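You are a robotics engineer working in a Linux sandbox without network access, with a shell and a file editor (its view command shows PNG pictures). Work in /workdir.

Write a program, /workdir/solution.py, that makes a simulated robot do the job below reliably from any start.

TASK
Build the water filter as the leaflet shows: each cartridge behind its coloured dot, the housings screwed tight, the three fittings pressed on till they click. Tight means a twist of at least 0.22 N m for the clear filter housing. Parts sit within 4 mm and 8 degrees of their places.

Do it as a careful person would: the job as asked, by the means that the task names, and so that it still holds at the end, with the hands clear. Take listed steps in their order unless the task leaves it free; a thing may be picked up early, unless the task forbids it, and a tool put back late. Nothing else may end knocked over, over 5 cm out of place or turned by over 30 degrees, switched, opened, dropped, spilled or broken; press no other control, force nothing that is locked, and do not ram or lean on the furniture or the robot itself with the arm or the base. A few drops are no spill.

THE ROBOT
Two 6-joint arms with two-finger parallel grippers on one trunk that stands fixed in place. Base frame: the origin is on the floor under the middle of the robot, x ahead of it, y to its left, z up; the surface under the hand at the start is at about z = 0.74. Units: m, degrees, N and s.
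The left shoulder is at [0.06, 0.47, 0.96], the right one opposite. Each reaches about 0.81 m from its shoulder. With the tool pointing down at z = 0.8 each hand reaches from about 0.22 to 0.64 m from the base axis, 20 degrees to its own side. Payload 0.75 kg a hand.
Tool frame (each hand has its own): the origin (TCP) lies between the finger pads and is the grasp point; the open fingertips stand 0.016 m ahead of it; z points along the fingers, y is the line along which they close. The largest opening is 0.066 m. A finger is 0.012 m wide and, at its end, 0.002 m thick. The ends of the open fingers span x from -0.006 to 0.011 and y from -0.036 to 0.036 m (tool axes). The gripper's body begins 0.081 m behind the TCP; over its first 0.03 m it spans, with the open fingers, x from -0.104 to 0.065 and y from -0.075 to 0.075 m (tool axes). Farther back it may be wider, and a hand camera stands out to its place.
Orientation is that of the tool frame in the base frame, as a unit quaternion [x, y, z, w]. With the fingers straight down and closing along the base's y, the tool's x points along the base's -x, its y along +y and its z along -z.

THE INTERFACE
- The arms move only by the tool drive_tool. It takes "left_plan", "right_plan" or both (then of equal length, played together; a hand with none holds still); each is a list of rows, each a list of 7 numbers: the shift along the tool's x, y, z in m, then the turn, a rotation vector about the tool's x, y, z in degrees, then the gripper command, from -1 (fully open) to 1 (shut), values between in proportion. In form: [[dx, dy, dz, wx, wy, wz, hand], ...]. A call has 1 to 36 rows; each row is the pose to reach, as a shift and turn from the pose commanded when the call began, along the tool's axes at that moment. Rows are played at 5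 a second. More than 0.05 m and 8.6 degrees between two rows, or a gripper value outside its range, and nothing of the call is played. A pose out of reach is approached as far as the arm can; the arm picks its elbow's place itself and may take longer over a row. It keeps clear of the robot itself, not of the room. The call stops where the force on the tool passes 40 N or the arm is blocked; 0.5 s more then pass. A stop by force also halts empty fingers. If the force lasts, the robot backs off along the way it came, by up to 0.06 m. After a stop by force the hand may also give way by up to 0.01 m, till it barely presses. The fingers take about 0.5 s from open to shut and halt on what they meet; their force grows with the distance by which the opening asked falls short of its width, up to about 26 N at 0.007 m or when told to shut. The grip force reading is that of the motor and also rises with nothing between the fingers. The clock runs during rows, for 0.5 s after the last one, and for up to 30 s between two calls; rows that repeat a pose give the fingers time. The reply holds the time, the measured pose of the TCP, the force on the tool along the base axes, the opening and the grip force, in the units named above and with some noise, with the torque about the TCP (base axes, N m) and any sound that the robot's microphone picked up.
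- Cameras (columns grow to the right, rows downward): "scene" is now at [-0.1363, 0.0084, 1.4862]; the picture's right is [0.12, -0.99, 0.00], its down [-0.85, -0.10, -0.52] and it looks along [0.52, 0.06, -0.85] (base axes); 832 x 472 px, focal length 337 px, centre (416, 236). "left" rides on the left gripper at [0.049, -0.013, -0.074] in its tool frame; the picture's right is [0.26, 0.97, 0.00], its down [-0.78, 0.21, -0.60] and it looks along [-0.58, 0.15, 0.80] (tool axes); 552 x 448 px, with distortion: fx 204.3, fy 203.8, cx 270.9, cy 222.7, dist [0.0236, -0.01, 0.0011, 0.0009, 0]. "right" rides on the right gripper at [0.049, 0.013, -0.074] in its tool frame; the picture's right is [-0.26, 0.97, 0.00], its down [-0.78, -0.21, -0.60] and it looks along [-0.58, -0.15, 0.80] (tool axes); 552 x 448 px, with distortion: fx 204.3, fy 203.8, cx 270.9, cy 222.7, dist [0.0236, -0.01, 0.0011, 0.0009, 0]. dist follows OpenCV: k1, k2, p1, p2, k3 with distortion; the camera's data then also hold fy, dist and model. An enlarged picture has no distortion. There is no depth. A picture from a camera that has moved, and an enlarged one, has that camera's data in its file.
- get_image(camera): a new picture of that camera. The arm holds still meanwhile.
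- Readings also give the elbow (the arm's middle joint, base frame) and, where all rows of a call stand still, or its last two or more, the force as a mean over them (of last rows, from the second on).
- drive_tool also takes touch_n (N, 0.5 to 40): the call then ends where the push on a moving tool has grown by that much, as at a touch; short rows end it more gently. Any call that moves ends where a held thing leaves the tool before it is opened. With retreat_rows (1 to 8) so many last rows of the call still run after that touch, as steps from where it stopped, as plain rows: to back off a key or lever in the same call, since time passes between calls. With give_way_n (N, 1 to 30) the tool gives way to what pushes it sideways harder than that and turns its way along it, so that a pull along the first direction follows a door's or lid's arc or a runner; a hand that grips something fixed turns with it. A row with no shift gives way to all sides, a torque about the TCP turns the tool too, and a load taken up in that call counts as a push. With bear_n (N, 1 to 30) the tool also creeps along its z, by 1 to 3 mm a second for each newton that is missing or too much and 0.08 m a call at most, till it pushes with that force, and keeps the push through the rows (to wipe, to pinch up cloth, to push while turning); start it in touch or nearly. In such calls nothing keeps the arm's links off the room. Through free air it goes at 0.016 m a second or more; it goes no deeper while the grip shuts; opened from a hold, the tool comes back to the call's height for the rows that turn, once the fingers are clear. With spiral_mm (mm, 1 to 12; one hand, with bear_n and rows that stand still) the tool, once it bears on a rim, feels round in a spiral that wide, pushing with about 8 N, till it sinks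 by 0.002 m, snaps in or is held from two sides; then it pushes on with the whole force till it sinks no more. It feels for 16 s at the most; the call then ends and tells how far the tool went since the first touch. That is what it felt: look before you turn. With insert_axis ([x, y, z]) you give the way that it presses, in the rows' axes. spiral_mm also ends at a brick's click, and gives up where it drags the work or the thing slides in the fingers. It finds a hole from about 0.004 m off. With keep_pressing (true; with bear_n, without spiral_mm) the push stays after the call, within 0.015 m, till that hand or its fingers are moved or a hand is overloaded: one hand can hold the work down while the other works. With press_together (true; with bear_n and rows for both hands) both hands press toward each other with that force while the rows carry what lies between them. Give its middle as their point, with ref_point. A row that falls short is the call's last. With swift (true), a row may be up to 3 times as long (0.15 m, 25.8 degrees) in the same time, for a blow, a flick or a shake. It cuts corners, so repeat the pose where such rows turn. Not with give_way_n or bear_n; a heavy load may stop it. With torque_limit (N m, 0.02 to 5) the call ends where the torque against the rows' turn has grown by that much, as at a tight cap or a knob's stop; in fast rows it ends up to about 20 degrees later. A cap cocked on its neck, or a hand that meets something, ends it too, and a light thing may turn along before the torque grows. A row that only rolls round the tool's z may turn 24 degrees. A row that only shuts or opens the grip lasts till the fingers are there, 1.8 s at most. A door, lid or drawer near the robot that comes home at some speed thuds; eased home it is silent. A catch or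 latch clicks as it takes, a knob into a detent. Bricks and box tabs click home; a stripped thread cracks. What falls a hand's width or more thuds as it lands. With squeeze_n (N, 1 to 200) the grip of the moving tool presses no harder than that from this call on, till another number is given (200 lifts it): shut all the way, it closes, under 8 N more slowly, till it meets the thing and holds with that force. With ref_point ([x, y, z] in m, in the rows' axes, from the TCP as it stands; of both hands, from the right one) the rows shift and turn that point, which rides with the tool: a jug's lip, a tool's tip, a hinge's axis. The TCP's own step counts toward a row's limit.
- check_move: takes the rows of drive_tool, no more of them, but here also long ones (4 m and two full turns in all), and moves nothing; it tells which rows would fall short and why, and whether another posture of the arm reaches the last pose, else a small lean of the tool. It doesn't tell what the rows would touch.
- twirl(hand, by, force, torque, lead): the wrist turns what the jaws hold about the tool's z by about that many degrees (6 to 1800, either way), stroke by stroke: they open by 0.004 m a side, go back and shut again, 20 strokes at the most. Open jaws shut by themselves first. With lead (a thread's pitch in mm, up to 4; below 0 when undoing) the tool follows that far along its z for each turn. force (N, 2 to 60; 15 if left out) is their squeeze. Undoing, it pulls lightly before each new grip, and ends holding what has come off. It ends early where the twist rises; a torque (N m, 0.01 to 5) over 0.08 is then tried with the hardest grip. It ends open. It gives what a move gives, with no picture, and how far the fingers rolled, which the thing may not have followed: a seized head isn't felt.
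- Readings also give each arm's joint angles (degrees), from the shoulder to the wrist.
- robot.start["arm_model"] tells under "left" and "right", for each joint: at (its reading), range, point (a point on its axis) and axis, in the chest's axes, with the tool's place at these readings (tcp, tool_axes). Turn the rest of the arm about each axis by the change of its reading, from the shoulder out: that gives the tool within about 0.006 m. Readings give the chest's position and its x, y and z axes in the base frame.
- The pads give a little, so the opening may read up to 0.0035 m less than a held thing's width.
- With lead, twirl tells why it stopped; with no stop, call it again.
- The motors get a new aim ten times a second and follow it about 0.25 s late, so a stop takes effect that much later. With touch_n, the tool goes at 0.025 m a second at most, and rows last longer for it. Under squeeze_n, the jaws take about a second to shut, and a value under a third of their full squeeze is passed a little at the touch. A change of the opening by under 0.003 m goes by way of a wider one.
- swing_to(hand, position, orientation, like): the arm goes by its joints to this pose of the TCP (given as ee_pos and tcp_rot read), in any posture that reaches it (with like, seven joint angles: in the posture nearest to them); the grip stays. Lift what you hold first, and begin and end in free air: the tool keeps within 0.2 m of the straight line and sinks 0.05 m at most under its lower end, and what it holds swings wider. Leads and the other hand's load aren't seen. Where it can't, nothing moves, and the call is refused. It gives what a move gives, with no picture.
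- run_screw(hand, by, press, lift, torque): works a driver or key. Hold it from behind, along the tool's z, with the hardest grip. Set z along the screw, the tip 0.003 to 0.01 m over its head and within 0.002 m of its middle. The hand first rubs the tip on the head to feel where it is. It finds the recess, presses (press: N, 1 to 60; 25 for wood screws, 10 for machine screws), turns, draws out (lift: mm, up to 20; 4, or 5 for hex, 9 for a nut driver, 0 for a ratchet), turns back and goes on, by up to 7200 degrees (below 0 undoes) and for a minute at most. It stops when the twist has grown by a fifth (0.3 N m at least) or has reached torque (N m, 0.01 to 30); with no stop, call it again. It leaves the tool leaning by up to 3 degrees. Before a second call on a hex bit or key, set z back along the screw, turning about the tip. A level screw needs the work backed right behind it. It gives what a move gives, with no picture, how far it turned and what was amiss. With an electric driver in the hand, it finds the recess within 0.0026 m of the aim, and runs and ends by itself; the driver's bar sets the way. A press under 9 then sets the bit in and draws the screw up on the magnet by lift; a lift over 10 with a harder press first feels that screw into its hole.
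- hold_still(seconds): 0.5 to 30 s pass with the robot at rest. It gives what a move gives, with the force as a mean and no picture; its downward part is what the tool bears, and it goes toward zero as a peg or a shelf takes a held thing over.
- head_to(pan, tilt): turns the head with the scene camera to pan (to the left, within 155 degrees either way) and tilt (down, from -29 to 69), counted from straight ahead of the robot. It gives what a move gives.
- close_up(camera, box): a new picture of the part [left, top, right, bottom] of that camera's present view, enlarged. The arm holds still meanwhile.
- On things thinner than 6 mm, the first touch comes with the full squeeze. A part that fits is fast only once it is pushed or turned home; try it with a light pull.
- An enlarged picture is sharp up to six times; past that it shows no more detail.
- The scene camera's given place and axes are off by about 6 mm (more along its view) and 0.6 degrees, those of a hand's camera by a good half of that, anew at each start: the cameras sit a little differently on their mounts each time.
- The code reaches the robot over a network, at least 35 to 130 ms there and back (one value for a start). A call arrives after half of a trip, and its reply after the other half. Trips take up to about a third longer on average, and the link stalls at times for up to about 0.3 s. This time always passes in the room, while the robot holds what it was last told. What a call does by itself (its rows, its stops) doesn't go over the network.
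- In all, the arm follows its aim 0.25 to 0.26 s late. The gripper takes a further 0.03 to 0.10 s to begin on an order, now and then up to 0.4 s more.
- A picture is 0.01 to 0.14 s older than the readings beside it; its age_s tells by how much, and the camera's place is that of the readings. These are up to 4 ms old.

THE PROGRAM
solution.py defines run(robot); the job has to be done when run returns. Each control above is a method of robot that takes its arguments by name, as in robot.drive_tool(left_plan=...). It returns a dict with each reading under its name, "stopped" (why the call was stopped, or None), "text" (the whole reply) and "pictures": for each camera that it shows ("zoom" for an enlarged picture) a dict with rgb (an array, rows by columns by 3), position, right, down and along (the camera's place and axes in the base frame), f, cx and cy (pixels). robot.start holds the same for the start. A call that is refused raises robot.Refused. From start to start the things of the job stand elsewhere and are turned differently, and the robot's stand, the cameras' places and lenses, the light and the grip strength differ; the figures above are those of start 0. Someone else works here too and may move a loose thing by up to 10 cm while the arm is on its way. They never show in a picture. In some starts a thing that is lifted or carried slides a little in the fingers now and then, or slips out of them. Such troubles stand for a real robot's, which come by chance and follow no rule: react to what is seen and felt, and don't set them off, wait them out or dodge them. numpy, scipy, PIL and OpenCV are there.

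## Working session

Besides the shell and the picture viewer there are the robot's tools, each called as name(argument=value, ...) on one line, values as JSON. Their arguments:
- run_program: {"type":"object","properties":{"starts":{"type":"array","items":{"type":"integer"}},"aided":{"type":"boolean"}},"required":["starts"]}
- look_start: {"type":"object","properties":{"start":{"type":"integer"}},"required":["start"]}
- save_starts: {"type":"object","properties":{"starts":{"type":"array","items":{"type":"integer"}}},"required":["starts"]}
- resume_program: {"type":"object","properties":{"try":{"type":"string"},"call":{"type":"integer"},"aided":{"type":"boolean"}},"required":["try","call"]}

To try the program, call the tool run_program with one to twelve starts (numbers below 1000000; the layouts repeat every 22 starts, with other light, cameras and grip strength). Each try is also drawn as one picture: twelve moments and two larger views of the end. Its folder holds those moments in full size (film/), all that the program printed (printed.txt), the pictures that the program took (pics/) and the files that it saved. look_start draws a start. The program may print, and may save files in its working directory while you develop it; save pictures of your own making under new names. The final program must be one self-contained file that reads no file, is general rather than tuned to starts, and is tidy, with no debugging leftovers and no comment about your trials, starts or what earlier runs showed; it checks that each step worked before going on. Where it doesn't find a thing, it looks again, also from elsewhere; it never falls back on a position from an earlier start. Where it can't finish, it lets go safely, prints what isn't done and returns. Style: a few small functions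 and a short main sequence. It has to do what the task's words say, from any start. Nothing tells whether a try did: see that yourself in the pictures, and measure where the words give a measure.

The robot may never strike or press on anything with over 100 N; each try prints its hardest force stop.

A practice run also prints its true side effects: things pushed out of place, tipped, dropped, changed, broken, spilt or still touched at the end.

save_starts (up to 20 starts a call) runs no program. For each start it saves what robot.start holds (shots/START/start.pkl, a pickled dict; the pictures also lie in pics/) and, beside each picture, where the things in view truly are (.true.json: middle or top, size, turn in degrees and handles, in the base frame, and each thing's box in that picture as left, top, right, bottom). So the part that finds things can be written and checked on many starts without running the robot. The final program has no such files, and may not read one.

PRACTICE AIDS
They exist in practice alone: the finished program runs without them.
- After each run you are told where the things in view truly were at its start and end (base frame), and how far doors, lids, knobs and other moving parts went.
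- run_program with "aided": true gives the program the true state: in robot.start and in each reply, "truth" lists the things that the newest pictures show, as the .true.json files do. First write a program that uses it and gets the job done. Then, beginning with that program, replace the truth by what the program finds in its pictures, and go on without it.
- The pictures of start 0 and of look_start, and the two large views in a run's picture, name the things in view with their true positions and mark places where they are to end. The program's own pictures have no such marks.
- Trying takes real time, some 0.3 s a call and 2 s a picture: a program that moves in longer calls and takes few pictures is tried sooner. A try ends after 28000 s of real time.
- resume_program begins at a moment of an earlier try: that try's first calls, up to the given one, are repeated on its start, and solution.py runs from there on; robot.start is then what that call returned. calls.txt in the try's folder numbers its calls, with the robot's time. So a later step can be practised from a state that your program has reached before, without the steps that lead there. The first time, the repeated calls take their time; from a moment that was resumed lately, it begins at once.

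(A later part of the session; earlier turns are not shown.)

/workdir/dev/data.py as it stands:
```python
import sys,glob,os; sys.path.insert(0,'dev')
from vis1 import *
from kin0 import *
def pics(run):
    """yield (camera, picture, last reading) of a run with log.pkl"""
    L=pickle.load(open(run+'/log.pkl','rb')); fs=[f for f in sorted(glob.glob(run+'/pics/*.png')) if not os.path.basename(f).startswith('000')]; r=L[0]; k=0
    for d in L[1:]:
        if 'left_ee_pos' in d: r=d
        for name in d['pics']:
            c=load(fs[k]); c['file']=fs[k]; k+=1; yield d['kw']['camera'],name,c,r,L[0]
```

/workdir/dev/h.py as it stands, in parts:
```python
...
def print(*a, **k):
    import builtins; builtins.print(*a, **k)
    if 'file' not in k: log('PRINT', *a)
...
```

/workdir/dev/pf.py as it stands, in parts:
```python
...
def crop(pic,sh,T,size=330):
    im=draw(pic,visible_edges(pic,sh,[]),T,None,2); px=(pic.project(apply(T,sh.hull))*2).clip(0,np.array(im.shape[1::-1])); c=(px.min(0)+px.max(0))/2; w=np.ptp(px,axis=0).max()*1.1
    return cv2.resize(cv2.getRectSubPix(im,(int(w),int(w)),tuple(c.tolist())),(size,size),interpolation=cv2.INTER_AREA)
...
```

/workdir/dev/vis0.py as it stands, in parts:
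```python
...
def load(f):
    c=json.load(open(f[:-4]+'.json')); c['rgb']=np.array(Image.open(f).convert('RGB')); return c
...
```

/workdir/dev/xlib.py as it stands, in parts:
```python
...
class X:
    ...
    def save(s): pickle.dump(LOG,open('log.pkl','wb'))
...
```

View /workdir/runs/033_start118/film.png

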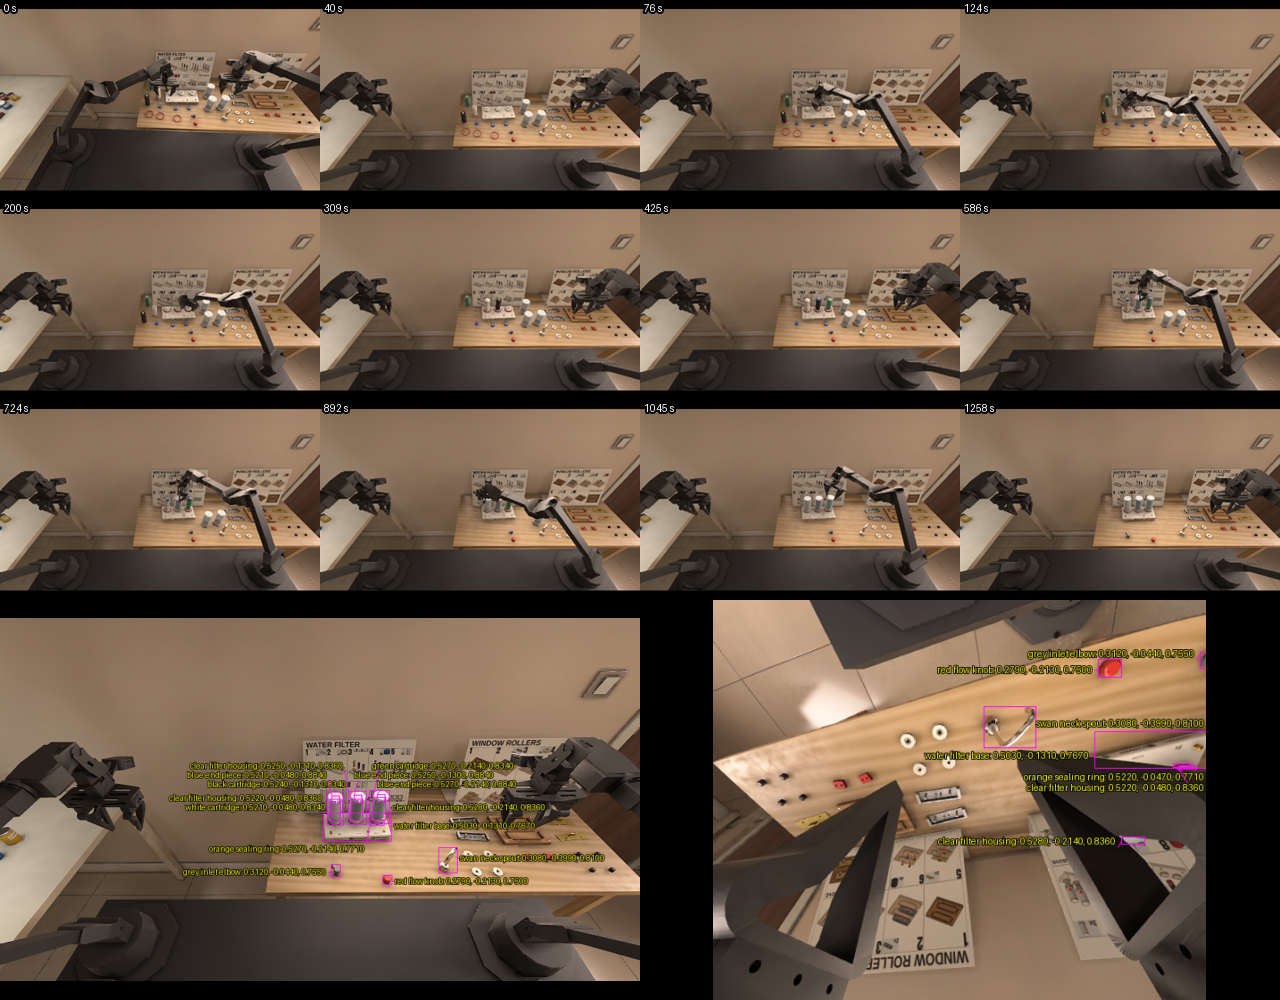

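View /workdir/runs/033_start125/film.png

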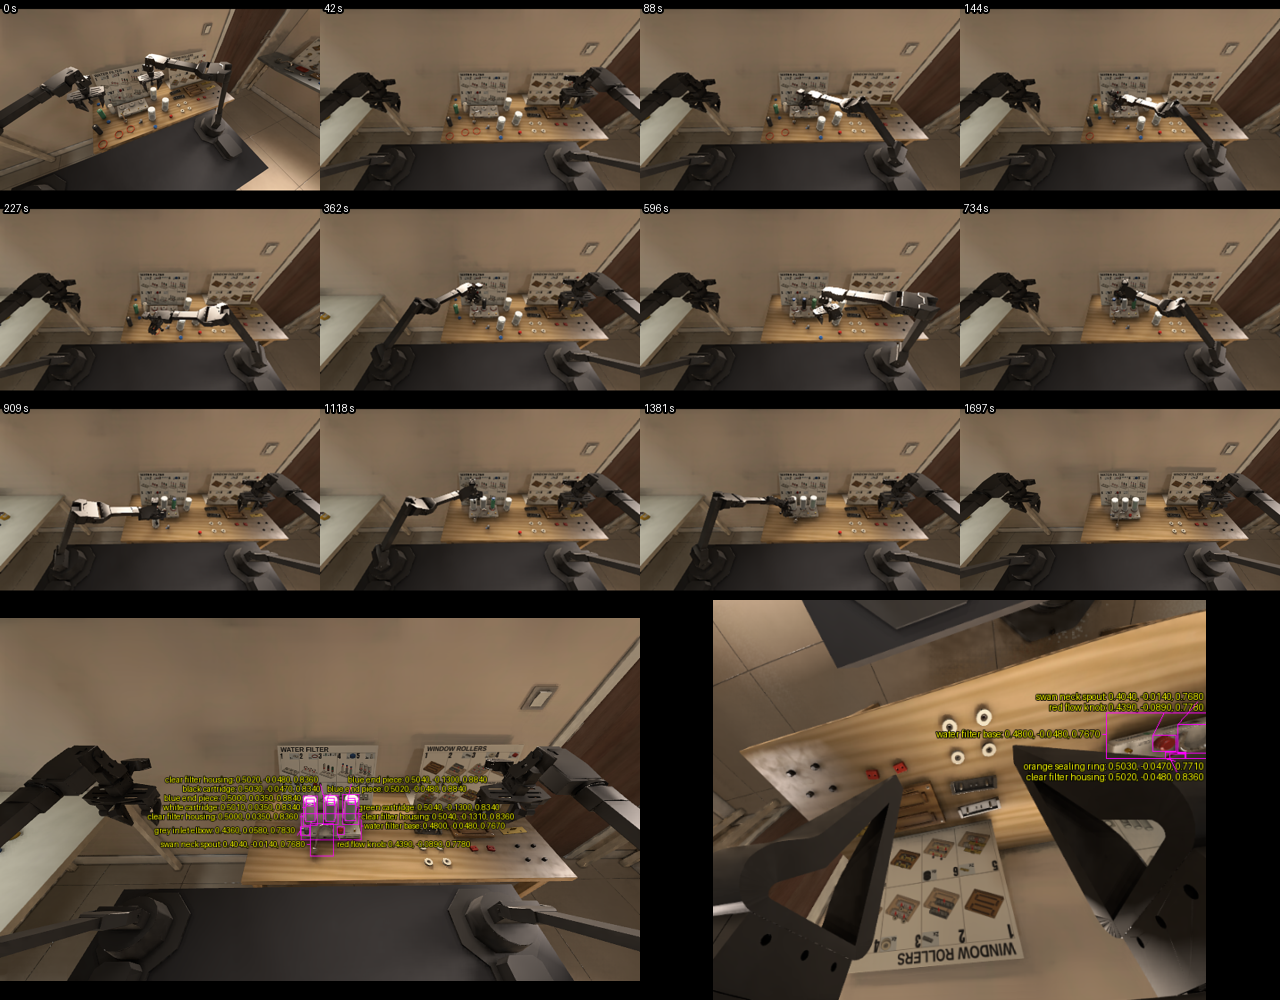

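View /workdir/runs/033_start127/film.png

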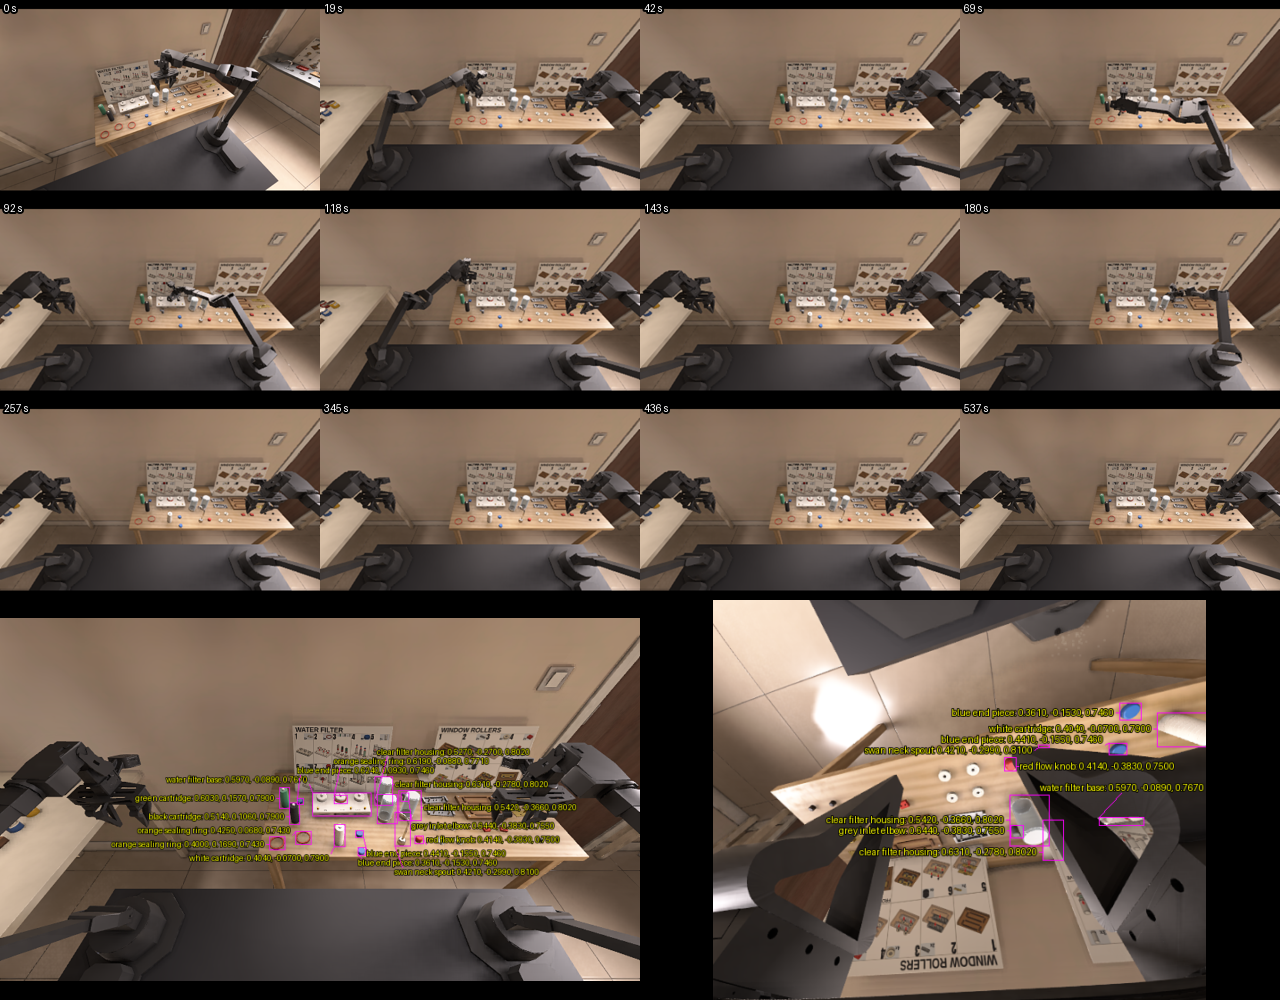

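```bash
cd /workdir && cat dev/m.py; cat dev/mock.py; tail -130 runs/033_start118/calls.txt | awk '{printf "%s | ", $0} END {print ""}' | cut -c1-5000; ls runs/033_start118/pics | tail -8; cat runs/033_start118/pics/$(ls runs/033_start118/pics | grep json | tail -1)
```

```text
import sys,glob
from PIL import Image, ImageDraw
# montage: out cols scale files...
out,cols,sc=sys.argv[1],int(sys.argv[2]),float(sys.argv[3]); fs=sys.argv[4:]
ims=[Image.open(f).convert('RGB') for f in fs]
ims=[i.resize((int(i.width*sc),int(i.height*sc)),Image.LANCZOS) if sc!=1 else i for i in ims]
w=max(i.width for i in ims);h=max(i.height for i in ims)
W=Image.new('RGB',(w*cols,h*((len(ims)+cols-1)//cols)))
for j,i in enumerate(ims):
    W.paste(i,((j%cols)*w,(j//cols)*h)); ImageDraw.Draw(W).text(((j%cols)*w+3,(j//cols)*h+2),fs[j].split('/')[-1][:-4],fill=(255,255,0))
W.save(out)
# smoke test of solution.py on a kinematic stand-in: python3 dev/mock.py START
import pickle,json,sys,os,copy
G={}; exec(compile(open('/workdir/solution.py').read(),'solution.py','exec'),G); globals().update({k:v for k,v in G.items() if not k.startswith('__')})
st=int(sys.argv[1]); os.makedirs('/tmp/mock%d'%st,exist_ok=True); os.chdir('/tmp/mock%d'%st)
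class Mock:
    class Refused(Exception): pass
    def __init__(s):
        s.start=pickle.load(open(f'/workdir/shots/{st}/start.pkl','rb')); s.things=json.load(open(f'/workdir/shots/{st}/pics/000_scene.true.json'))['things']
        s.r={k:v for k,v in s.start.items()}; s.r['text']=''; s.T={h:frame(s.r[h+'_ee_pos'],Rotation.from_quat(s.r[h+'_tcp_rot']).as_rotvec()) for h in('left','right')}; s.held=0.03
    def out(s):
        for h,T in s.T.items(): s.r[h+'_ee_pos']=T[:3,3].tolist(); s.r[h+'_tcp_rot']=Rotation.from_matrix(T[:3,:3]).as_quat().tolist()
        return dict(s.r)
    def drive_tool(s,**k):
        json.dumps(k)
        for h in s.T:
            rows=k.get(h+'_plan')
            if rows:
                assert len(rows)<=36; P=[np.eye(4)]+[frame(r[:3],np.radians(r[3:6])) for r in rows]
                for a,b in zip(P,P[1:]): d=difference(b,a); assert norm(d[:3])<.05 and norm(d[3:])<.15,d
                s.T[h]=s.T[h]@P[-1]; s.r[h+'_gripper_width']=max((1-rows[-1][6])*.033,s.held)
        return s.out()
    def swing_to(s,hand,position,orientation,like): s.T[hand]=frame(position,Rotation.from_quat(orientation).as_rotvec()); s.r[hand+'_joint angles']=like; return s.out()
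    def close_up(s,camera,box): return {'text':'','pictures':{'zoom':s.start['pictures'][camera]}}
    def __getattr__(s,n): return lambda **k:(json.dumps(k),s.out())[1]
m=Mock()
def fakefit(picture,model,pose,spread):
    linearise(picture,model,pose,spread); f=Fit(pose,np.zeros(6),np.eye(6)*.1,.5,.5); G.get('LAST',{})['f']=f,spread; return f
G['fit']=fakefit; G['draw']=lambda *a:None

_pick=pick
def pick(b,part,g): m.held=part.shape.grip_width-.001; return _pick(b,part,g)
G['pick']=pick
def truth_parts(T):
    for t in T:
        for sh in EASIEST_FIRST+[BASE]:
            if sh.name in t['name']:
                yaw=radians(t['yaw']+{ELBOW:180,BASE:90}.get(sh,0)); off={'elbow':.0077,'spout':.0225}.get(sh.name,0)
                yield sh,frame((t['centre'][0]-off*np.cos(yaw),t['centre'][1]-off*np.sin(yaw),TABLE),UP*yaw)
import glob
f=glob.glob(f'/workdir/runs/018_start{st+22}/truth.pkl'); TP=list(truth_parts(pickle.load(open(f[0],'rb')) if f else m.things))
def fb(b):
    for sh,T in TP:
        t=b.base if sh is BASE else [p for p in b.parts if p.shape is sh and p.anchor is None][0]; t.put(T,deviations(1,1))
    b.origin=b.base.pose()
    for p in b.missing(CAP): p.put(frame(free_spots(b,p)[-1]),deviations(1,1))
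    b.dots=np.eye(3)*9
G['find_base']=fb; G['survey']=lambda *a:None; G['read_base']=lambda *a:True
_bear=Arm.bear
def bear(a,force,*r,**k):
    _bear(a,force,*r,**k); h=G['LAST']['b'].held(a); dz=(G['LAST'].get('z') or TABLE)-h[0].pose()[2,3] if h else -.004
    m.T[a.side]=raised(m.T[a.side],dz); a.read(m.out()); a.command=a.reading; return True
Arm.bear=bear
_insert=insert
def insert(b,p,seat,place): G['LAST']['z']=seat_pose(seat)[2,3]; r=_insert(b,p,seat,place); G['LAST']['z']=None; return r
G['insert']=insert
G['stroke']=lambda arm,axis,angle,pull:(20,True) if G['LAST'].update(k=G['LAST'].get('k',0)+1) or G['LAST']['k']%3==1 else (0.1,True)
if len(sys.argv)>2: Bench.look=lambda *a:True; G['save_state']=lambda b:None
run(m)
752 1058.0 s close_up | 753 1059.5 s drive_tool | 754 1060.9 s drive_tool | 755 1065.5 s drive_tool | 756 1066.9 s drive_tool | 757 1071.7 s drive_tool | 758 1071.7 s close_up | 759 1072.9 s drive_tool | 760 1074.4 s drive_tool | 761 1079.0 s drive_tool | 762 1080.5 s drive_tool | 763 1085.3 s drive_tool | 764 1085.4 s close_up | 765 1086.7 s drive_tool | 766 1088.2 s drive_tool | 767 1092.7 s drive_tool | 768 1094.1 s drive_tool | 769 1098.9 s drive_tool | 770 1099.0 s close_up | 771 1100.4 s drive_tool | 772 1101.9 s drive_tool | 773 1106.5 s drive_tool | 774 1107.9 s drive_tool | 775 1112.7 s drive_tool | 776 1112.7 s close_up | 777 1114.2 s drive_tool | 778 1115.7 s drive_tool | 779 1120.2 s drive_tool | 780 1121.2 s drive_tool | 781 1126.0 s drive_tool | 782 1126.1 s close_up | 783 1127.6 s drive_tool | 784 1128.5 s drive_tool | 785 1133.1 s drive_tool | 786 1133.9 s drive_tool | 787 1138.7 s drive_tool | 788 1138.7 s close_up | 789 1139.9 s drive_tool | 790 1141.4 s drive_tool | 791 1145.9 s drive_tool | 792 1147.3 s drive_tool | 793 1151.7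 s drive_tool | 794 1151.8 s close_up | 795 1153.2 s drive_tool | 796 1154.1 s drive_tool | 797 1155.5 s drive_tool | 798 1156.8 s drive_tool | 799 1157.7 s drive_tool | 800 1159.0 s drive_tool | 801 1159.0 s close_up | 802 1160.6 s drive_tool | 803 1162.0 s drive_tool | 804 1163.1 s drive_tool | 805 1164.0 s drive_tool | 806 1165.2 s drive_tool | 807 1165.3 s close_up | 808 1166.9 s drive_tool | 809 1169.0 s swing_to | 810 1170.0 s drive_tool | 811 1170.0 s close_up | 812 1171.0 s close_up | 813 1172.6 s close_up | 814 1172.8 s close_up | 815 1173.1 s close_up | 816 1174.0 s drive_tool | 817 1176.2 s swing_to | 818 1177.2 s drive_tool | 819 1177.2 s close_up | 820 1178.0 s close_up | 821 1178.9 s close_up | 822 1181.1 s drive_tool | 823 1183.9 s swing_to | 824 1185.5 s drive_tool | 825 1185.6 s close_up | 826 1186.7 s close_up | 827 1187.8 s close_up | 828 1189.2 s close_up | 829 1189.5 s close_up | 830 1190.5 s drive_tool | 831 1192.7 s swing_to | 832 1193.7 s drive_tool | 833 1193.7 s close_up | 834 1193.9 s close_up | 835 1195.0 s close_up | 836 1196.4 s drive_tool | 837 1198.3 s swing_to | 838 1199.2 s drive_tool | 839 1202.8 s drive_tool | 840 1204.4 s swing_to | 841 1207.2 s drive_tool | 842 1207.2 s close_up | 843 1209.0 s drive_tool | 844 1209.0 s close_up | 845 1211.0 s drive_tool | 846 1212.7 s drive_tool | 847 1213.7 s drive_tool | 848 1213.8 s close_up | 849 1215.4 s drive_tool | 850 1216.6 s drive_tool | 851 1218.5 s swing_to | 852 1219.6 s drive_tool | 853 1219.7 s close_up | 854 1221.1 s drive_tool | 855 1222.9 s drive_tool | 856 1223.8 s drive_tool | 857 1225.8 s drive_tool | 858 1227.8 s drive_tool | 859 1229.8 s swing_to | 860 1230.7 s drive_tool | 861 1230.8 s close_up | 862 1242.5 s close_up | 863 1244.2 s drive_tool | 864 1245.2 s drive_tool | 865 1245.2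 s close_up | 866 1246.6 s close_up | 867 1246.9 s close_up | 868 1248.3 s close_up | 869 1248.6 s close_up | 870 1249.7 s close_up | 871 1249.9 s close_up | 872 1251.3 s close_up | 873 1251.5 s close_up | 874 1252.6 s close_up | 875 1252.9 s close_up | 876 1254.2 s close_up | 877 1254.4 s close_up | 878 1255.8 s close_up | 879 1256.1 s close_up | 880 1257.4 s close_up | 881 1257.7 s close_up | 
941_zoom.json
941_zoom.png
942_zoom.json
942_zoom.png
943_zoom.json
943_zoom.png
944_zoom.json
944_zoom.png
{"position": [-0.1216, 0.0001, 1.5049], "right": [0.0008, -1.0, 0.0], "down": [-0.7068, -0.0006, -0.7074], "along": [0.7074, 0.0006, -0.7068], "f": 1893.6, "cx": 128.9, "cy": 48.5, "age_s": 0.033}
```

```bash
cd /workdir && ls runs/033_start118/pics/*.png | sort -t/ -k4 -n | tail -44 | xargs -n1 basename | tr '\n' ' '; python3 dev/m.py /tmp/a.png 5 0.38 $(ls runs/033_start118/pics/*.png | sort -t/ -k4 -n | tail -39 | head -25)
```

```text
843_zoom.png 849_zoom.png 855_zoom.png 863_zoom.png 869_zoom.png 873_zoom.png 874_zoom.png 875_zoom.png 876_zoom.png 877_zoom.png 881_zoom.png 882_zoom.png 883_zoom.png 887_zoom.png 888_zoom.png 889_zoom.png 890_zoom.png 891_zoom.png 895_zoom.png 896_zoom.png 897_zoom.png 904_zoom.png 906_zoom.png 910_zoom.png 915_zoom.png 924_zoom.png 925_zoom.png 928_zoom.png 929_zoom.png 930_zoom.png 931_zoom.png 932_zoom.png 933_zoom.png 934_zoom.png 935_zoom.png 936_zoom.png 937_zoom.png 938_zoom.png 939_zoom.png 940_zoom.png 941_zoom.png 942_zoom.png 943_zoom.png 944_zoom.png 
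```

View /tmp/a.png

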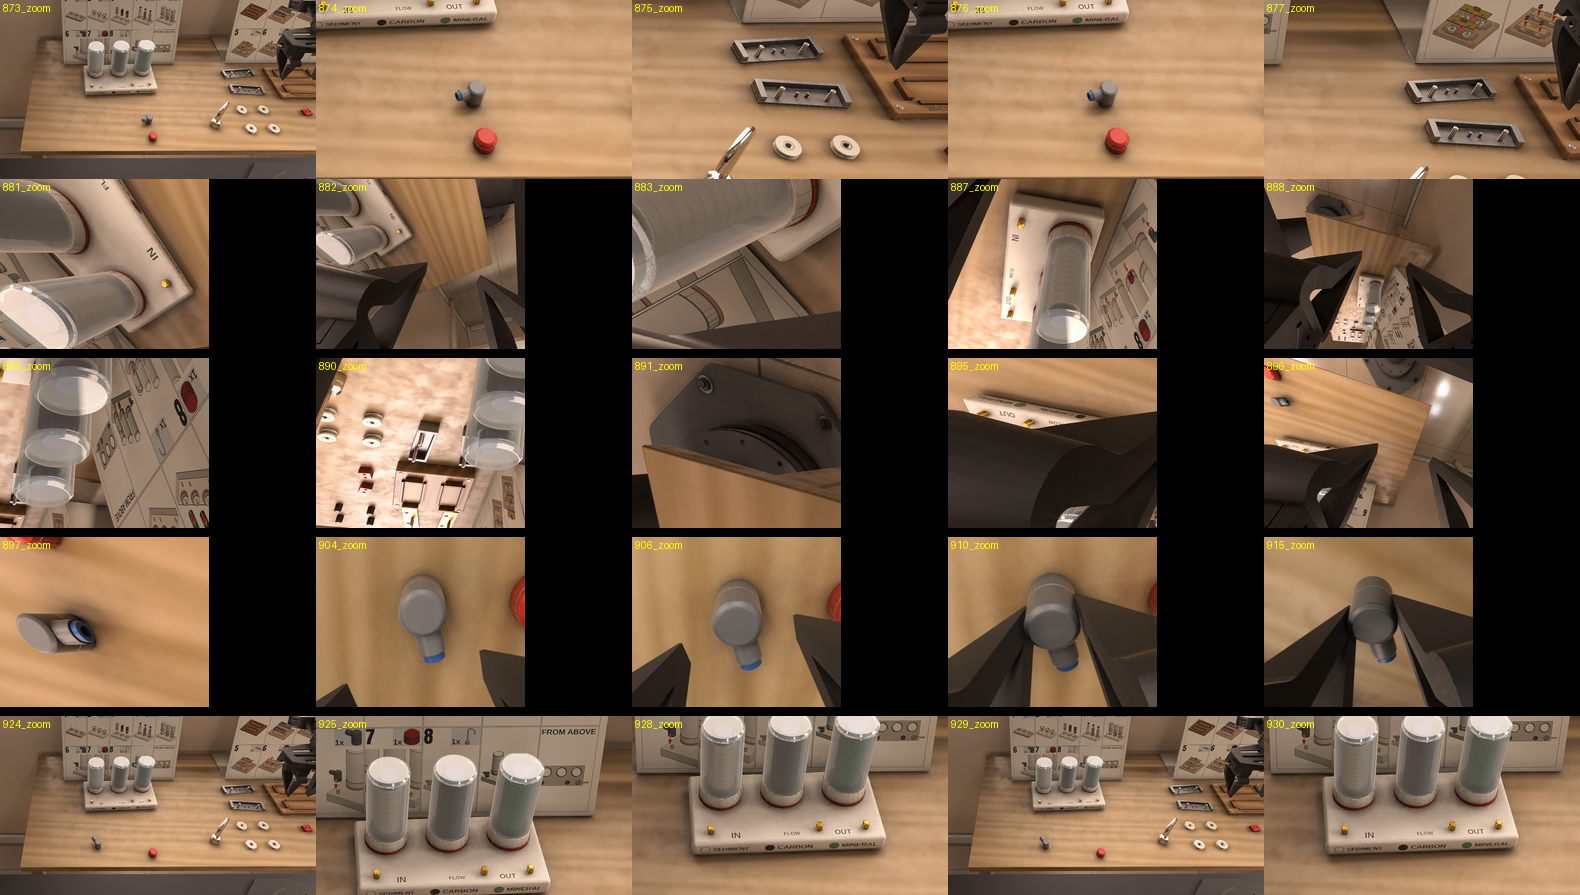

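```bash
cd /workdir && python3 - <<'E'
import glob,json,os
for s in (125,):
    L=[]
    for f in sorted(glob.glob(f'runs/033_start{s}/pics/*_zoom.json'),key=lambda f:int(os.path.basename(f).split('_')[0])):
        j=json.load(open(f)); 
        if j['position'][2]>1.3: L.append('%s:%d'%(os.path.basename(f).split('_')[0],j['f']))
    print(*L)
E
```

```text
010:964 011:1667 052:710 053:1667 054:1667 055:1676 056:1687 057:1687 058:1667 059:1687 060:1667 061:1687 062:1676 063:1667 064:1687 065:1687 066:1667 068:1687 114:707 168:710 197:710 248:712 281:710 312:710 336:710 337:1667 367:712 396:712 431:712 454:712 493:710 620:710 642:710 773:710 898:710 926:710 988:1667 989:708 990:1667 1041:710 1043:1676 1044:710 1045:1676 1046:710 1047:1676 1048:710 1049:1676 1050:710 1051:1676 1052:710 1053:1676 1054:710 1055:1676 1056:710 1057:1676 1058:710 1059:1676 1060:710 1061:1676
```

```bash
cd /workdir/runs/033_start125/pics && python3 - <<'E'
from PIL import Image
for n in '052 114 168 197 248 281 312 336 367 396 431 454 493 620 642 773 898 926 989 1041'.split():
    im=Image.open(n+'_zoom.png'); im.crop((100,60,560,420)).save('/tmp/c%s.png'%n)
E
cd /workdir; python3 dev/m.py /tmp/a.png 5 0.7 $(for n in 052 114 168 197 248 281 312 336 367 396 431 454 493 620 642 773 898 926 989 1041; do echo /tmp/c$n.png; done)
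```

```text
(no output)
```

View /tmp/a.png

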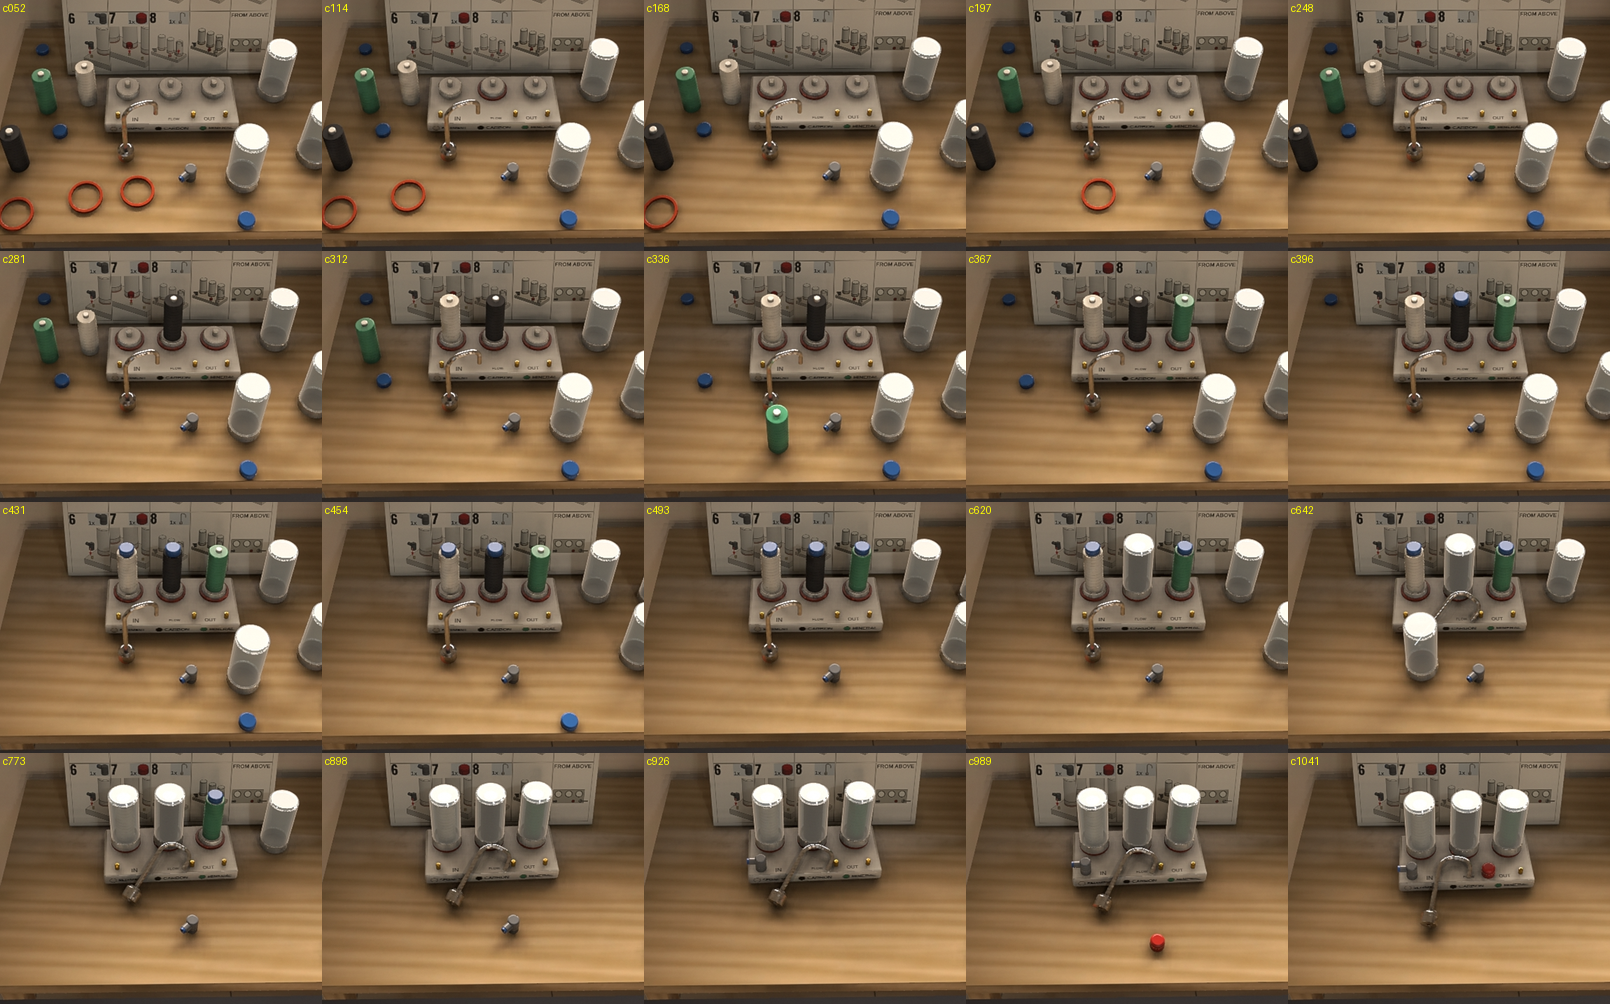

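```bash
cd /workdir; ls runs/033_start125/pics/6[234]*.png; python3 dev/m.py /tmp/a.png 4 0.6 runs/033_start125/pics/6[23]*.png runs/033_start125/pics/64[012]*.png runs/033_start125/film/06*; python3 - <<'E'
import glob,json,os
for f in sorted(glob.glob('runs/033_start125/pics/6[234]*_zoom.json')): print(f[-13:],json.load(open(f)))
E
grep -n "" runs/033_start125/calls.txt | sed -n 575,625p | cut -d: -f2 | tr '\n' '|'
```

```text
runs/033_start125/pics/620_zoom.png
runs/033_start125/pics/624_zoom.png
runs/033_start125/pics/626_zoom.png
runs/033_start125/pics/629_zoom.png
runs/033_start125/pics/634_zoom.png
runs/033_start125/pics/642_zoom.png
runs/033_start125/pics/646_zoom.png
runs/033_start125/pics/648_zoom.png
620_zoom.json {'position': [-0.1215, -0.0002, 1.5049], 'right': [-0.0023, -1.0, 0.0], 'down': [-0.7064, 0.0016, -0.7078], 'along': [0.7078, -0.0016, -0.7064], 'f': 710.7, 'cx': 319.1, 'cy': 129.2, 'age_s': 0.049}
624_zoom.json {'position': [0.3318, -0.3069, 0.9855], 'right': [-0.2967, 0.9543, 0.0346], 'down': [0.6478, 0.1745, 0.7415], 'along': [0.7017, 0.2425, -0.67], 'f': 524.9, 'cx': 296.3, 'cy': 521.3, 'age_s': 0.034}
626_zoom.json {'position': [0.326, -0.3086, 0.9361], 'right': [-0.2978, 0.954, 0.0339], 'down': [0.6526, 0.1776, 0.7366], 'along': [0.6967, 0.2415, -0.6755], 'f': 413.8, 'cx': 293.1, 'cy': 377.6, 'age_s': 0.025}
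629_zoom.json {'position': [0.3279, -0.3078, 0.9039], 'right': [-0.306, 0.9516, 0.0304], 'down': [0.6531, 0.1865, 0.7339], 'along': [0.6927, 0.2444, -0.6786], 'f': 336.6, 'cx': 288.7, 'cy': 292.8, 'age_s': 0.037}
634_zoom.json {'position': [0.3208, -0.0104, 0.9401], 'right': [-0.7384, 0.6735, 0.0344], 'down': [0.4717, 0.4794, 0.74], 'along': [0.4819, 0.5627, -0.6717], 'f': 309.6, 'cx': 284.2, 'cy': 268.0, 'age_s': 0.035}
642_zoom.json {'position': [-0.1215, -0.0002, 1.5049], 'right': [-0.0023, -1.0, 0.0], 'down': [-0.7064, 0.0016, -0.7078], 'along': [0.7078, -0.0016, -0.7064], 'f': 710.5, 'cx': 317.9, 'cy': 129.2, 'age_s': 0.05}
646_zoom.json {'position': [0.2858, 0.015, 0.9695], 'right': [-0.2051, 0.9697, -0.1331], 'down': [0.4529, 0.2146, 0.8654], 'along': [0.8676, 0.1171, -0.4832], 'f': 507.2, 'cx': 237.0, 'cy': 550.8, 'age_s': 0.044}
648_zoom.json {'position': [0.285, 0.0178, 0.9196], 'right': [-0.2019, 0.9716, -0.1238], 'down': [0.4606, 0.2057, 0.8634], 'along': [0.8644, 0.1173, -0.4891], 'f': 363.4, 'cx': 274.1, 'cy': 395.1, 'age_s': 0.032}
575 884.4 s drive_tool|576 885.6 s drive_tool|577 887.7 s swing_to|578 888.9 s drive_tool|579 889.0 s close_up|580 890.4 s drive_tool|581 892.3 s drive_tool|582 893.7 s drive_tool|583 896.4 s drive_tool|584 897.6 s drive_tool|585 900.0 s swing_to|586 901.0 s drive_tool|587 901.1 s close_up|588 902.3 s drive_tool|589 904.3 s swing_to|590 905.5 s drive_tool|591 905.6 s close_up|592 907.6 s drive_tool|593 907.7 s close_up|594 909.2 s drive_tool|595 910.7 s drive_tool|596 910.8 s close_up|597 912.6 s drive_tool|598 914.6 s drive_tool|599 916.2 s swing_to|600 917.6 s drive_tool|601 917.7 s close_up|602 921.4 s drive_tool|603 922.4 s drive_tool|604 923.8 s drive_tool|605 925.6 s drive_tool|606 925.7 s close_up|607 927.7 s drive_tool|608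 929.5 s drive_tool|609 930.5 s drive_tool|610 932.0 s drive_tool|611 935.8 s drive_tool|612 937.6 s drive_tool|613 940.3 s drive_tool|614 940.4 s close_up|615 941.4 s close_up|616 942.5 s drive_tool|617 944.7 s swing_to|618 945.7 s drive_tool|619 946.5 s drive_tool|620 948.8 s swing_to|621 949.6 s drive_tool|622 949.7 s close_up|623 951.4 s drive_tool|624 952.9 s drive_tool|625 957.5 s drive_tool|
```

View /tmp/a.png

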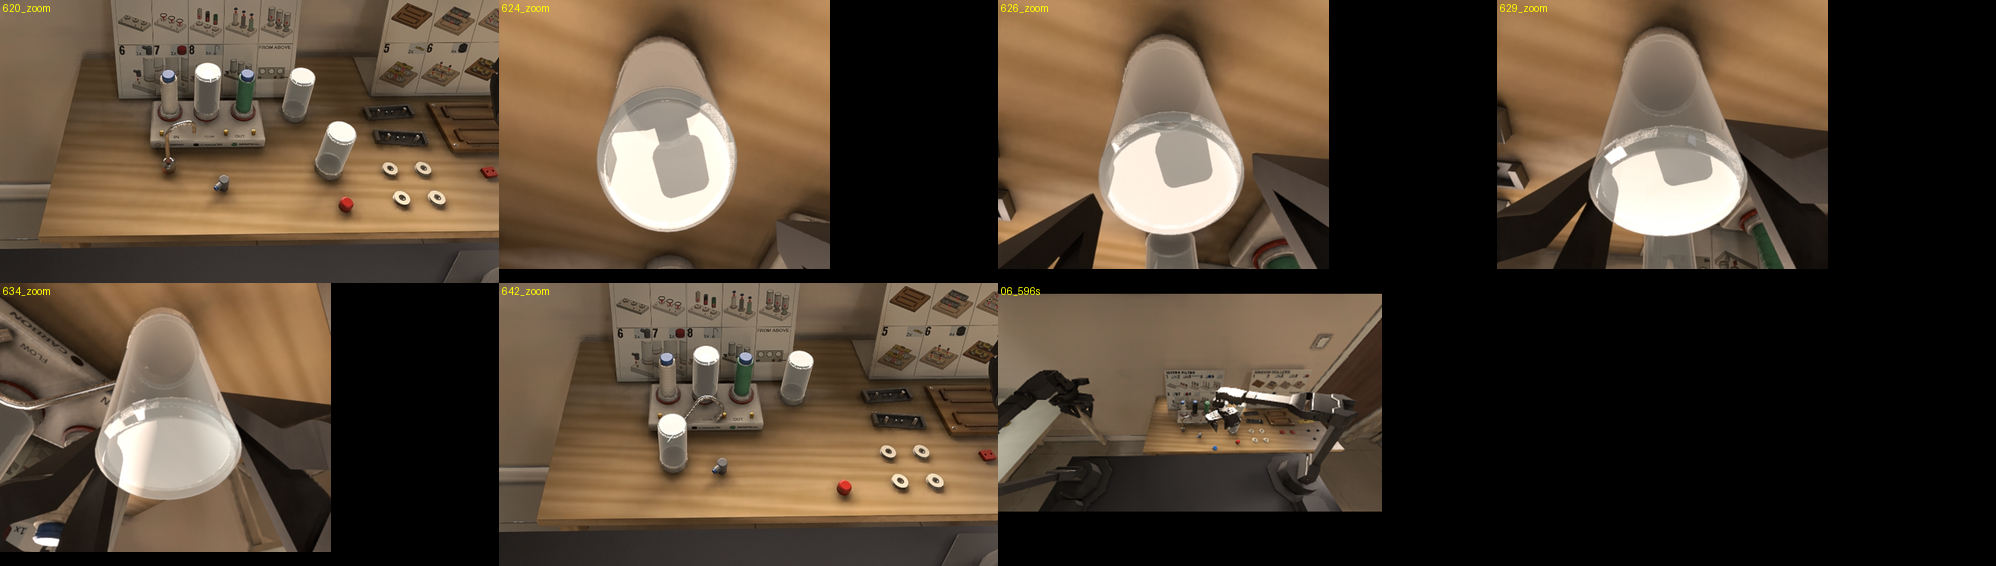

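```bash
cd /workdir; python3 dev/m.py /tmp/a.png 5 0.4 runs/033_start125/pics/05[2-9]*.png runs/033_start125/pics/06[0-8]*.png runs/033_start125/pics/337*.png  runs/033_start125/pics/990*.png; cat dev/t6.py; cat dev/sv.py; cat dev/lib.py; cat dev/ed.py
```

```text
# offline survey test on scene data
exec(open('dev/sv.py').read())
import sys
class Cam:
    arm=None
    def __init__(s,P,C,white): s.P=[Picture(p,C,white) for p in P]; s.n=0; s.white=white
    def picture(s,points):
        s.n+=1
        if np.ptp(points[:,1])>.3: return s.P[1]
        def inside(p): px=p.project(points); return min((px.min(0)).min(), (np.array(p.rgb.shape[1::-1])-px.max(0)).min())
        best=max(s.P[2:],key=inside); return best if inside(best)>-10 else s.P[1]
class R: pass
J=[]; _judge=judge
def judge(p,sh,spot,bl): r=_judge(p,sh,spot,bl); J.append((sh,*r[:2])); return r
good={};bad={}
for run in RUNS:
    P,C,parts=scene(run); B=[T for s,T in parts if s is BASE][0]; pic=Picture(P[1],C); J.clear()
    R.start=pickle.load(open('shots/0/start.pkl','rb')); b=Bench(R); b.base.put(B,deviations(1,1)); b.origin=B
    cam=Cam(P,C,pic.colour_at(apply(B,BASE.skin))); t=time.time(); survey(b,cam); t=time.time()-t
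    err=lambda sh,T: min([(norm((T-U)[:3,3])*1000,abs(np.degrees(wrapped(yaw_of(T)-yaw_of(U))))*bool(sh.tubes)) for s,U in parts if s is sh] or [(999,0)])
    for sh in EASIEST_FIRST:
        good.setdefault(sh.name,[]).extend(max([q for s,q,T in J if s is sh and norm((T-U)[:3,3])<.006]+[0]) for s,U in parts if s is sh)
        bad.setdefault(sh.name,[]).append(max([q for s,q,T in J if s is sh and err(sh,T)[0]>8]+[0]))
    finds=[(p.shape,p.pose()) for p in b.known()[1:]]
    print(run[-2:],'%.1fs'%t,cam.n,len(finds),[(sh.name,*np.round(err(sh,T)).tolist()) for sh,T in finds if err(sh,T)[0]>4 or err(sh,T)[1]>8],'missing',[p.shape.name for p in b.parts if p.anchor is None])
print([p.focal for p in cam.P])
for n in good: print('%16s'%n,np.sort(good[n])[:5],'med %.2f'%np.median(good[n]),'false',np.sort(bad[n])[::-1][:4])
exec(open('dev/lib.py').read())
def loadpic(f):
    d=json.load(open(f[:-4]+'.json')); d['rgb']=np.array(Image.open(f).convert('RGB')); return d
def truth_parts(T):
    out=[]
    for t in T:
        for sh in [RING,CAP,HOUSING,*CARTRIDGES,ELBOW,KNOB,SPOUT,BASE]:
            if sh.name in t['name'] and t['centre'][0]>0:
                yaw=radians(t['yaw']+{ELBOW:180,BASE:90}.get(sh,0)); off={'elbow':.0077,'spout':.0225}.get(sh.name,0)
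                out.append((sh,frame((t['centre'][0]-off*np.cos(yaw),t['centre'][1]-off*np.sin(yaw),TABLE),UP*yaw)))
    return out
def scene(run):
    """pictures of an 018 run with the camera calibrated on the true poses"""
    P=[loadpic(f) for f in sorted(glob.glob(run+'/pics/01*_zoom.png'))]; parts=truth_parts(pickle.load(open(run+'/truth.pkl','rb')))
    cache=run+'/cam.npy'
    if not os.path.exists(cache):
        class R: start={'pictures':{'scene':P[0]}}
        B=Belief(); cam=Camera(R,B,'scene',deviations(np.array([5,5,9]),0.6))
        for k,shapes in ((0,[BASE]),(1,[RING,CAP,KNOB,CARTRIDGES[2]])):
            for sh,T in parts:
                if sh in shapes:
                    th=Thing(B,sh); th.put(T,deviations(np.array([.4,.4,.01]),np.array([.01,.01,.4]))); pic=Picture(P[k],cam.pose())
                    spread,gain=B.spread(lambda x: pic.pose@inv(cam.pose(x))@th.pose(x),deviations(.25,.12))
                    f=fit(pic,lambda eye,pose: sh.edges(eye,0.003),th.pose(),spread)
                    if f.quality>.25: B.learn(gain,f)
        np.save(cache,cam.pose())
    return P,np.load(cache),parts
RUNS=sorted(glob.glob('runs/018_start*'))
import glob,sys,pickle,json,os,time
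sys.path.insert(0,'/workdir/dev')
exec(''.join(open(f).read() for f in sorted(glob.glob('/workdir/src/*.py'))))
from PIL import Image
import data as D
from kin0 import Kin,J as JJ
np.set_printoptions(precision=2,suppress=True,linewidth=170)
def draw(pic,model,pose,name,sc=1.5):
    px,n,c,_=linearise(pic,model,pose,np.eye(6)[:,:1]); im=pic.rgb.copy(); im[pic.usable==0]*=0.7; im[pic.usable==0,2]+=40
    im=cv2.resize(im.clip(0,255).astype(np.uint8),None,fx=sc,fy=sc,interpolation=cv2.INTER_CUBIC)
    if len(px):
      o,s=pic.nearest_edges(px,n,c,2)
      for p,oo,ss in zip(px,o,s): cv2.circle(im,tuple(((p+.5)*sc).astype(int)),1,(0,220,0) if abs(oo)<1 and ss>.3 else (255,0,255),-1)
    if name: Image.fromarray(im).save(name)
    return im
def undist(c):
    if 'dist' not in c: return c
    K=np.array([[c['f'],0,c['cx']],[0,c['fy'],c['cy']],[0,0,1]]); K2=K.copy(); K2[1,1]=c['f']
    return dict(c,rgb=cv2.undistort(c['rgb'],K,np.array(c['dist'],float),None,K2))
def sub(f,a,b):
    f=__import__('glob').glob('/workdir/src/%s*.py'%f)[0] if f.isdigit() else f
    s=open(f).read(); assert s.count(a)==1,(f,a,s.count(a)); open(f,'w').write(s.replace(a,b))
def between(f,a,b,new):
    f=__import__('glob').glob('/workdir/src/%s*.py'%f)[0] if f.isdigit() else f
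    s=open(f).read(); i=s.index(a); j=s.index(b,i) if b else len(s); open(f,'w').write(s[:i]+new+s[j:])
```

View /tmp/a.png

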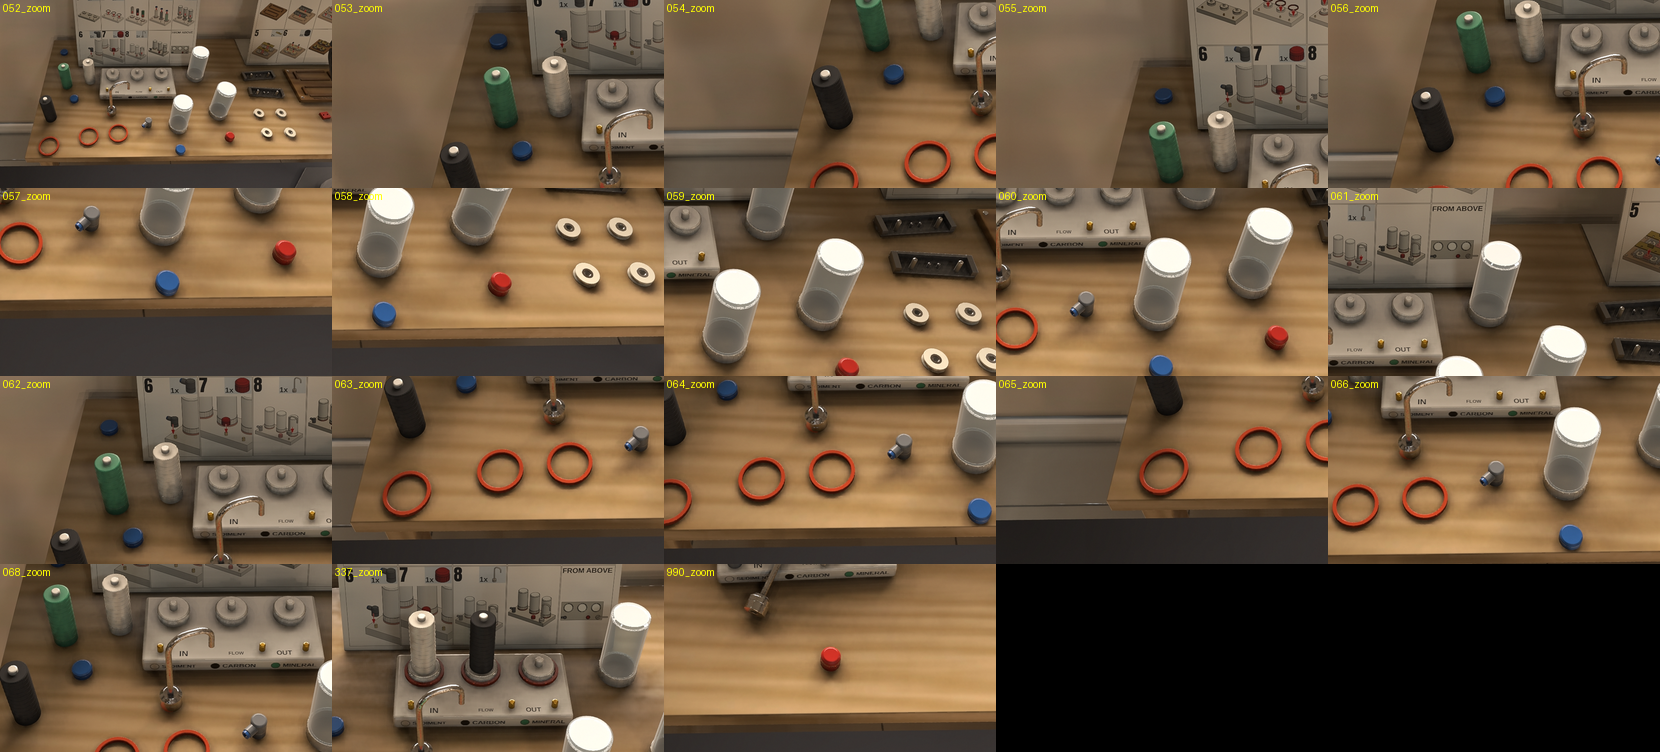

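save_starts(starts=[112,113,115,116,118,119,120,123,124,125,127,129,105,91])

```text
shots/112: start.pkl, pics/000_scene.true.json, pics/000_right.true.json, pics/000_left.true.json
shots/113: start.pkl, pics/000_scene.true.json, pics/000_right.true.json, pics/000_left.true.json
shots/115: start.pkl, pics/000_scene.true.json, pics/000_right.true.json, pics/000_left.true.json
shots/116: start.pkl, pics/000_scene.true.json, pics/000_right.true.json, pics/000_left.true.json
shots/118: start.pkl, pics/000_scene.true.json, pics/000_right.true.json, pics/000_left.true.json
shots/119: start.pkl, pics/000_scene.true.json, pics/000_right.true.json, pics/000_left.true.json
shots/120: start.pkl, pics/000_scene.true.json, pics/000_right.true.json, pics/000_left.true.json
shots/123: start.pkl, pics/000_scene.true.json, pics/000_right.true.json, pics/000_left.true.json
shots/124: start.pkl, pics/000_scene.true.json, pics/000_right.true.json, pics/000_left.true.json
shots/125: start.pkl, pics/000_scene.true.json, pics/000_right.true.json, pics/000_left.true.json
shots/127: start.pkl, pics/000_scene.true.json, pics/000_right.true.json, pics/000_left.true.json
shots/129: start.pkl, pics/000_scene.true.json, pics/000_right.true.json, pics/000_left.true.json
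shots/105: start.pkl, pics/000_scene.true.json, pics/000_right.true.json, pics/000_left.true.json
shots/91: start.pkl, pics/000_scene.true.json, pics/000_right.true.json, pics/000_left.true.json
```

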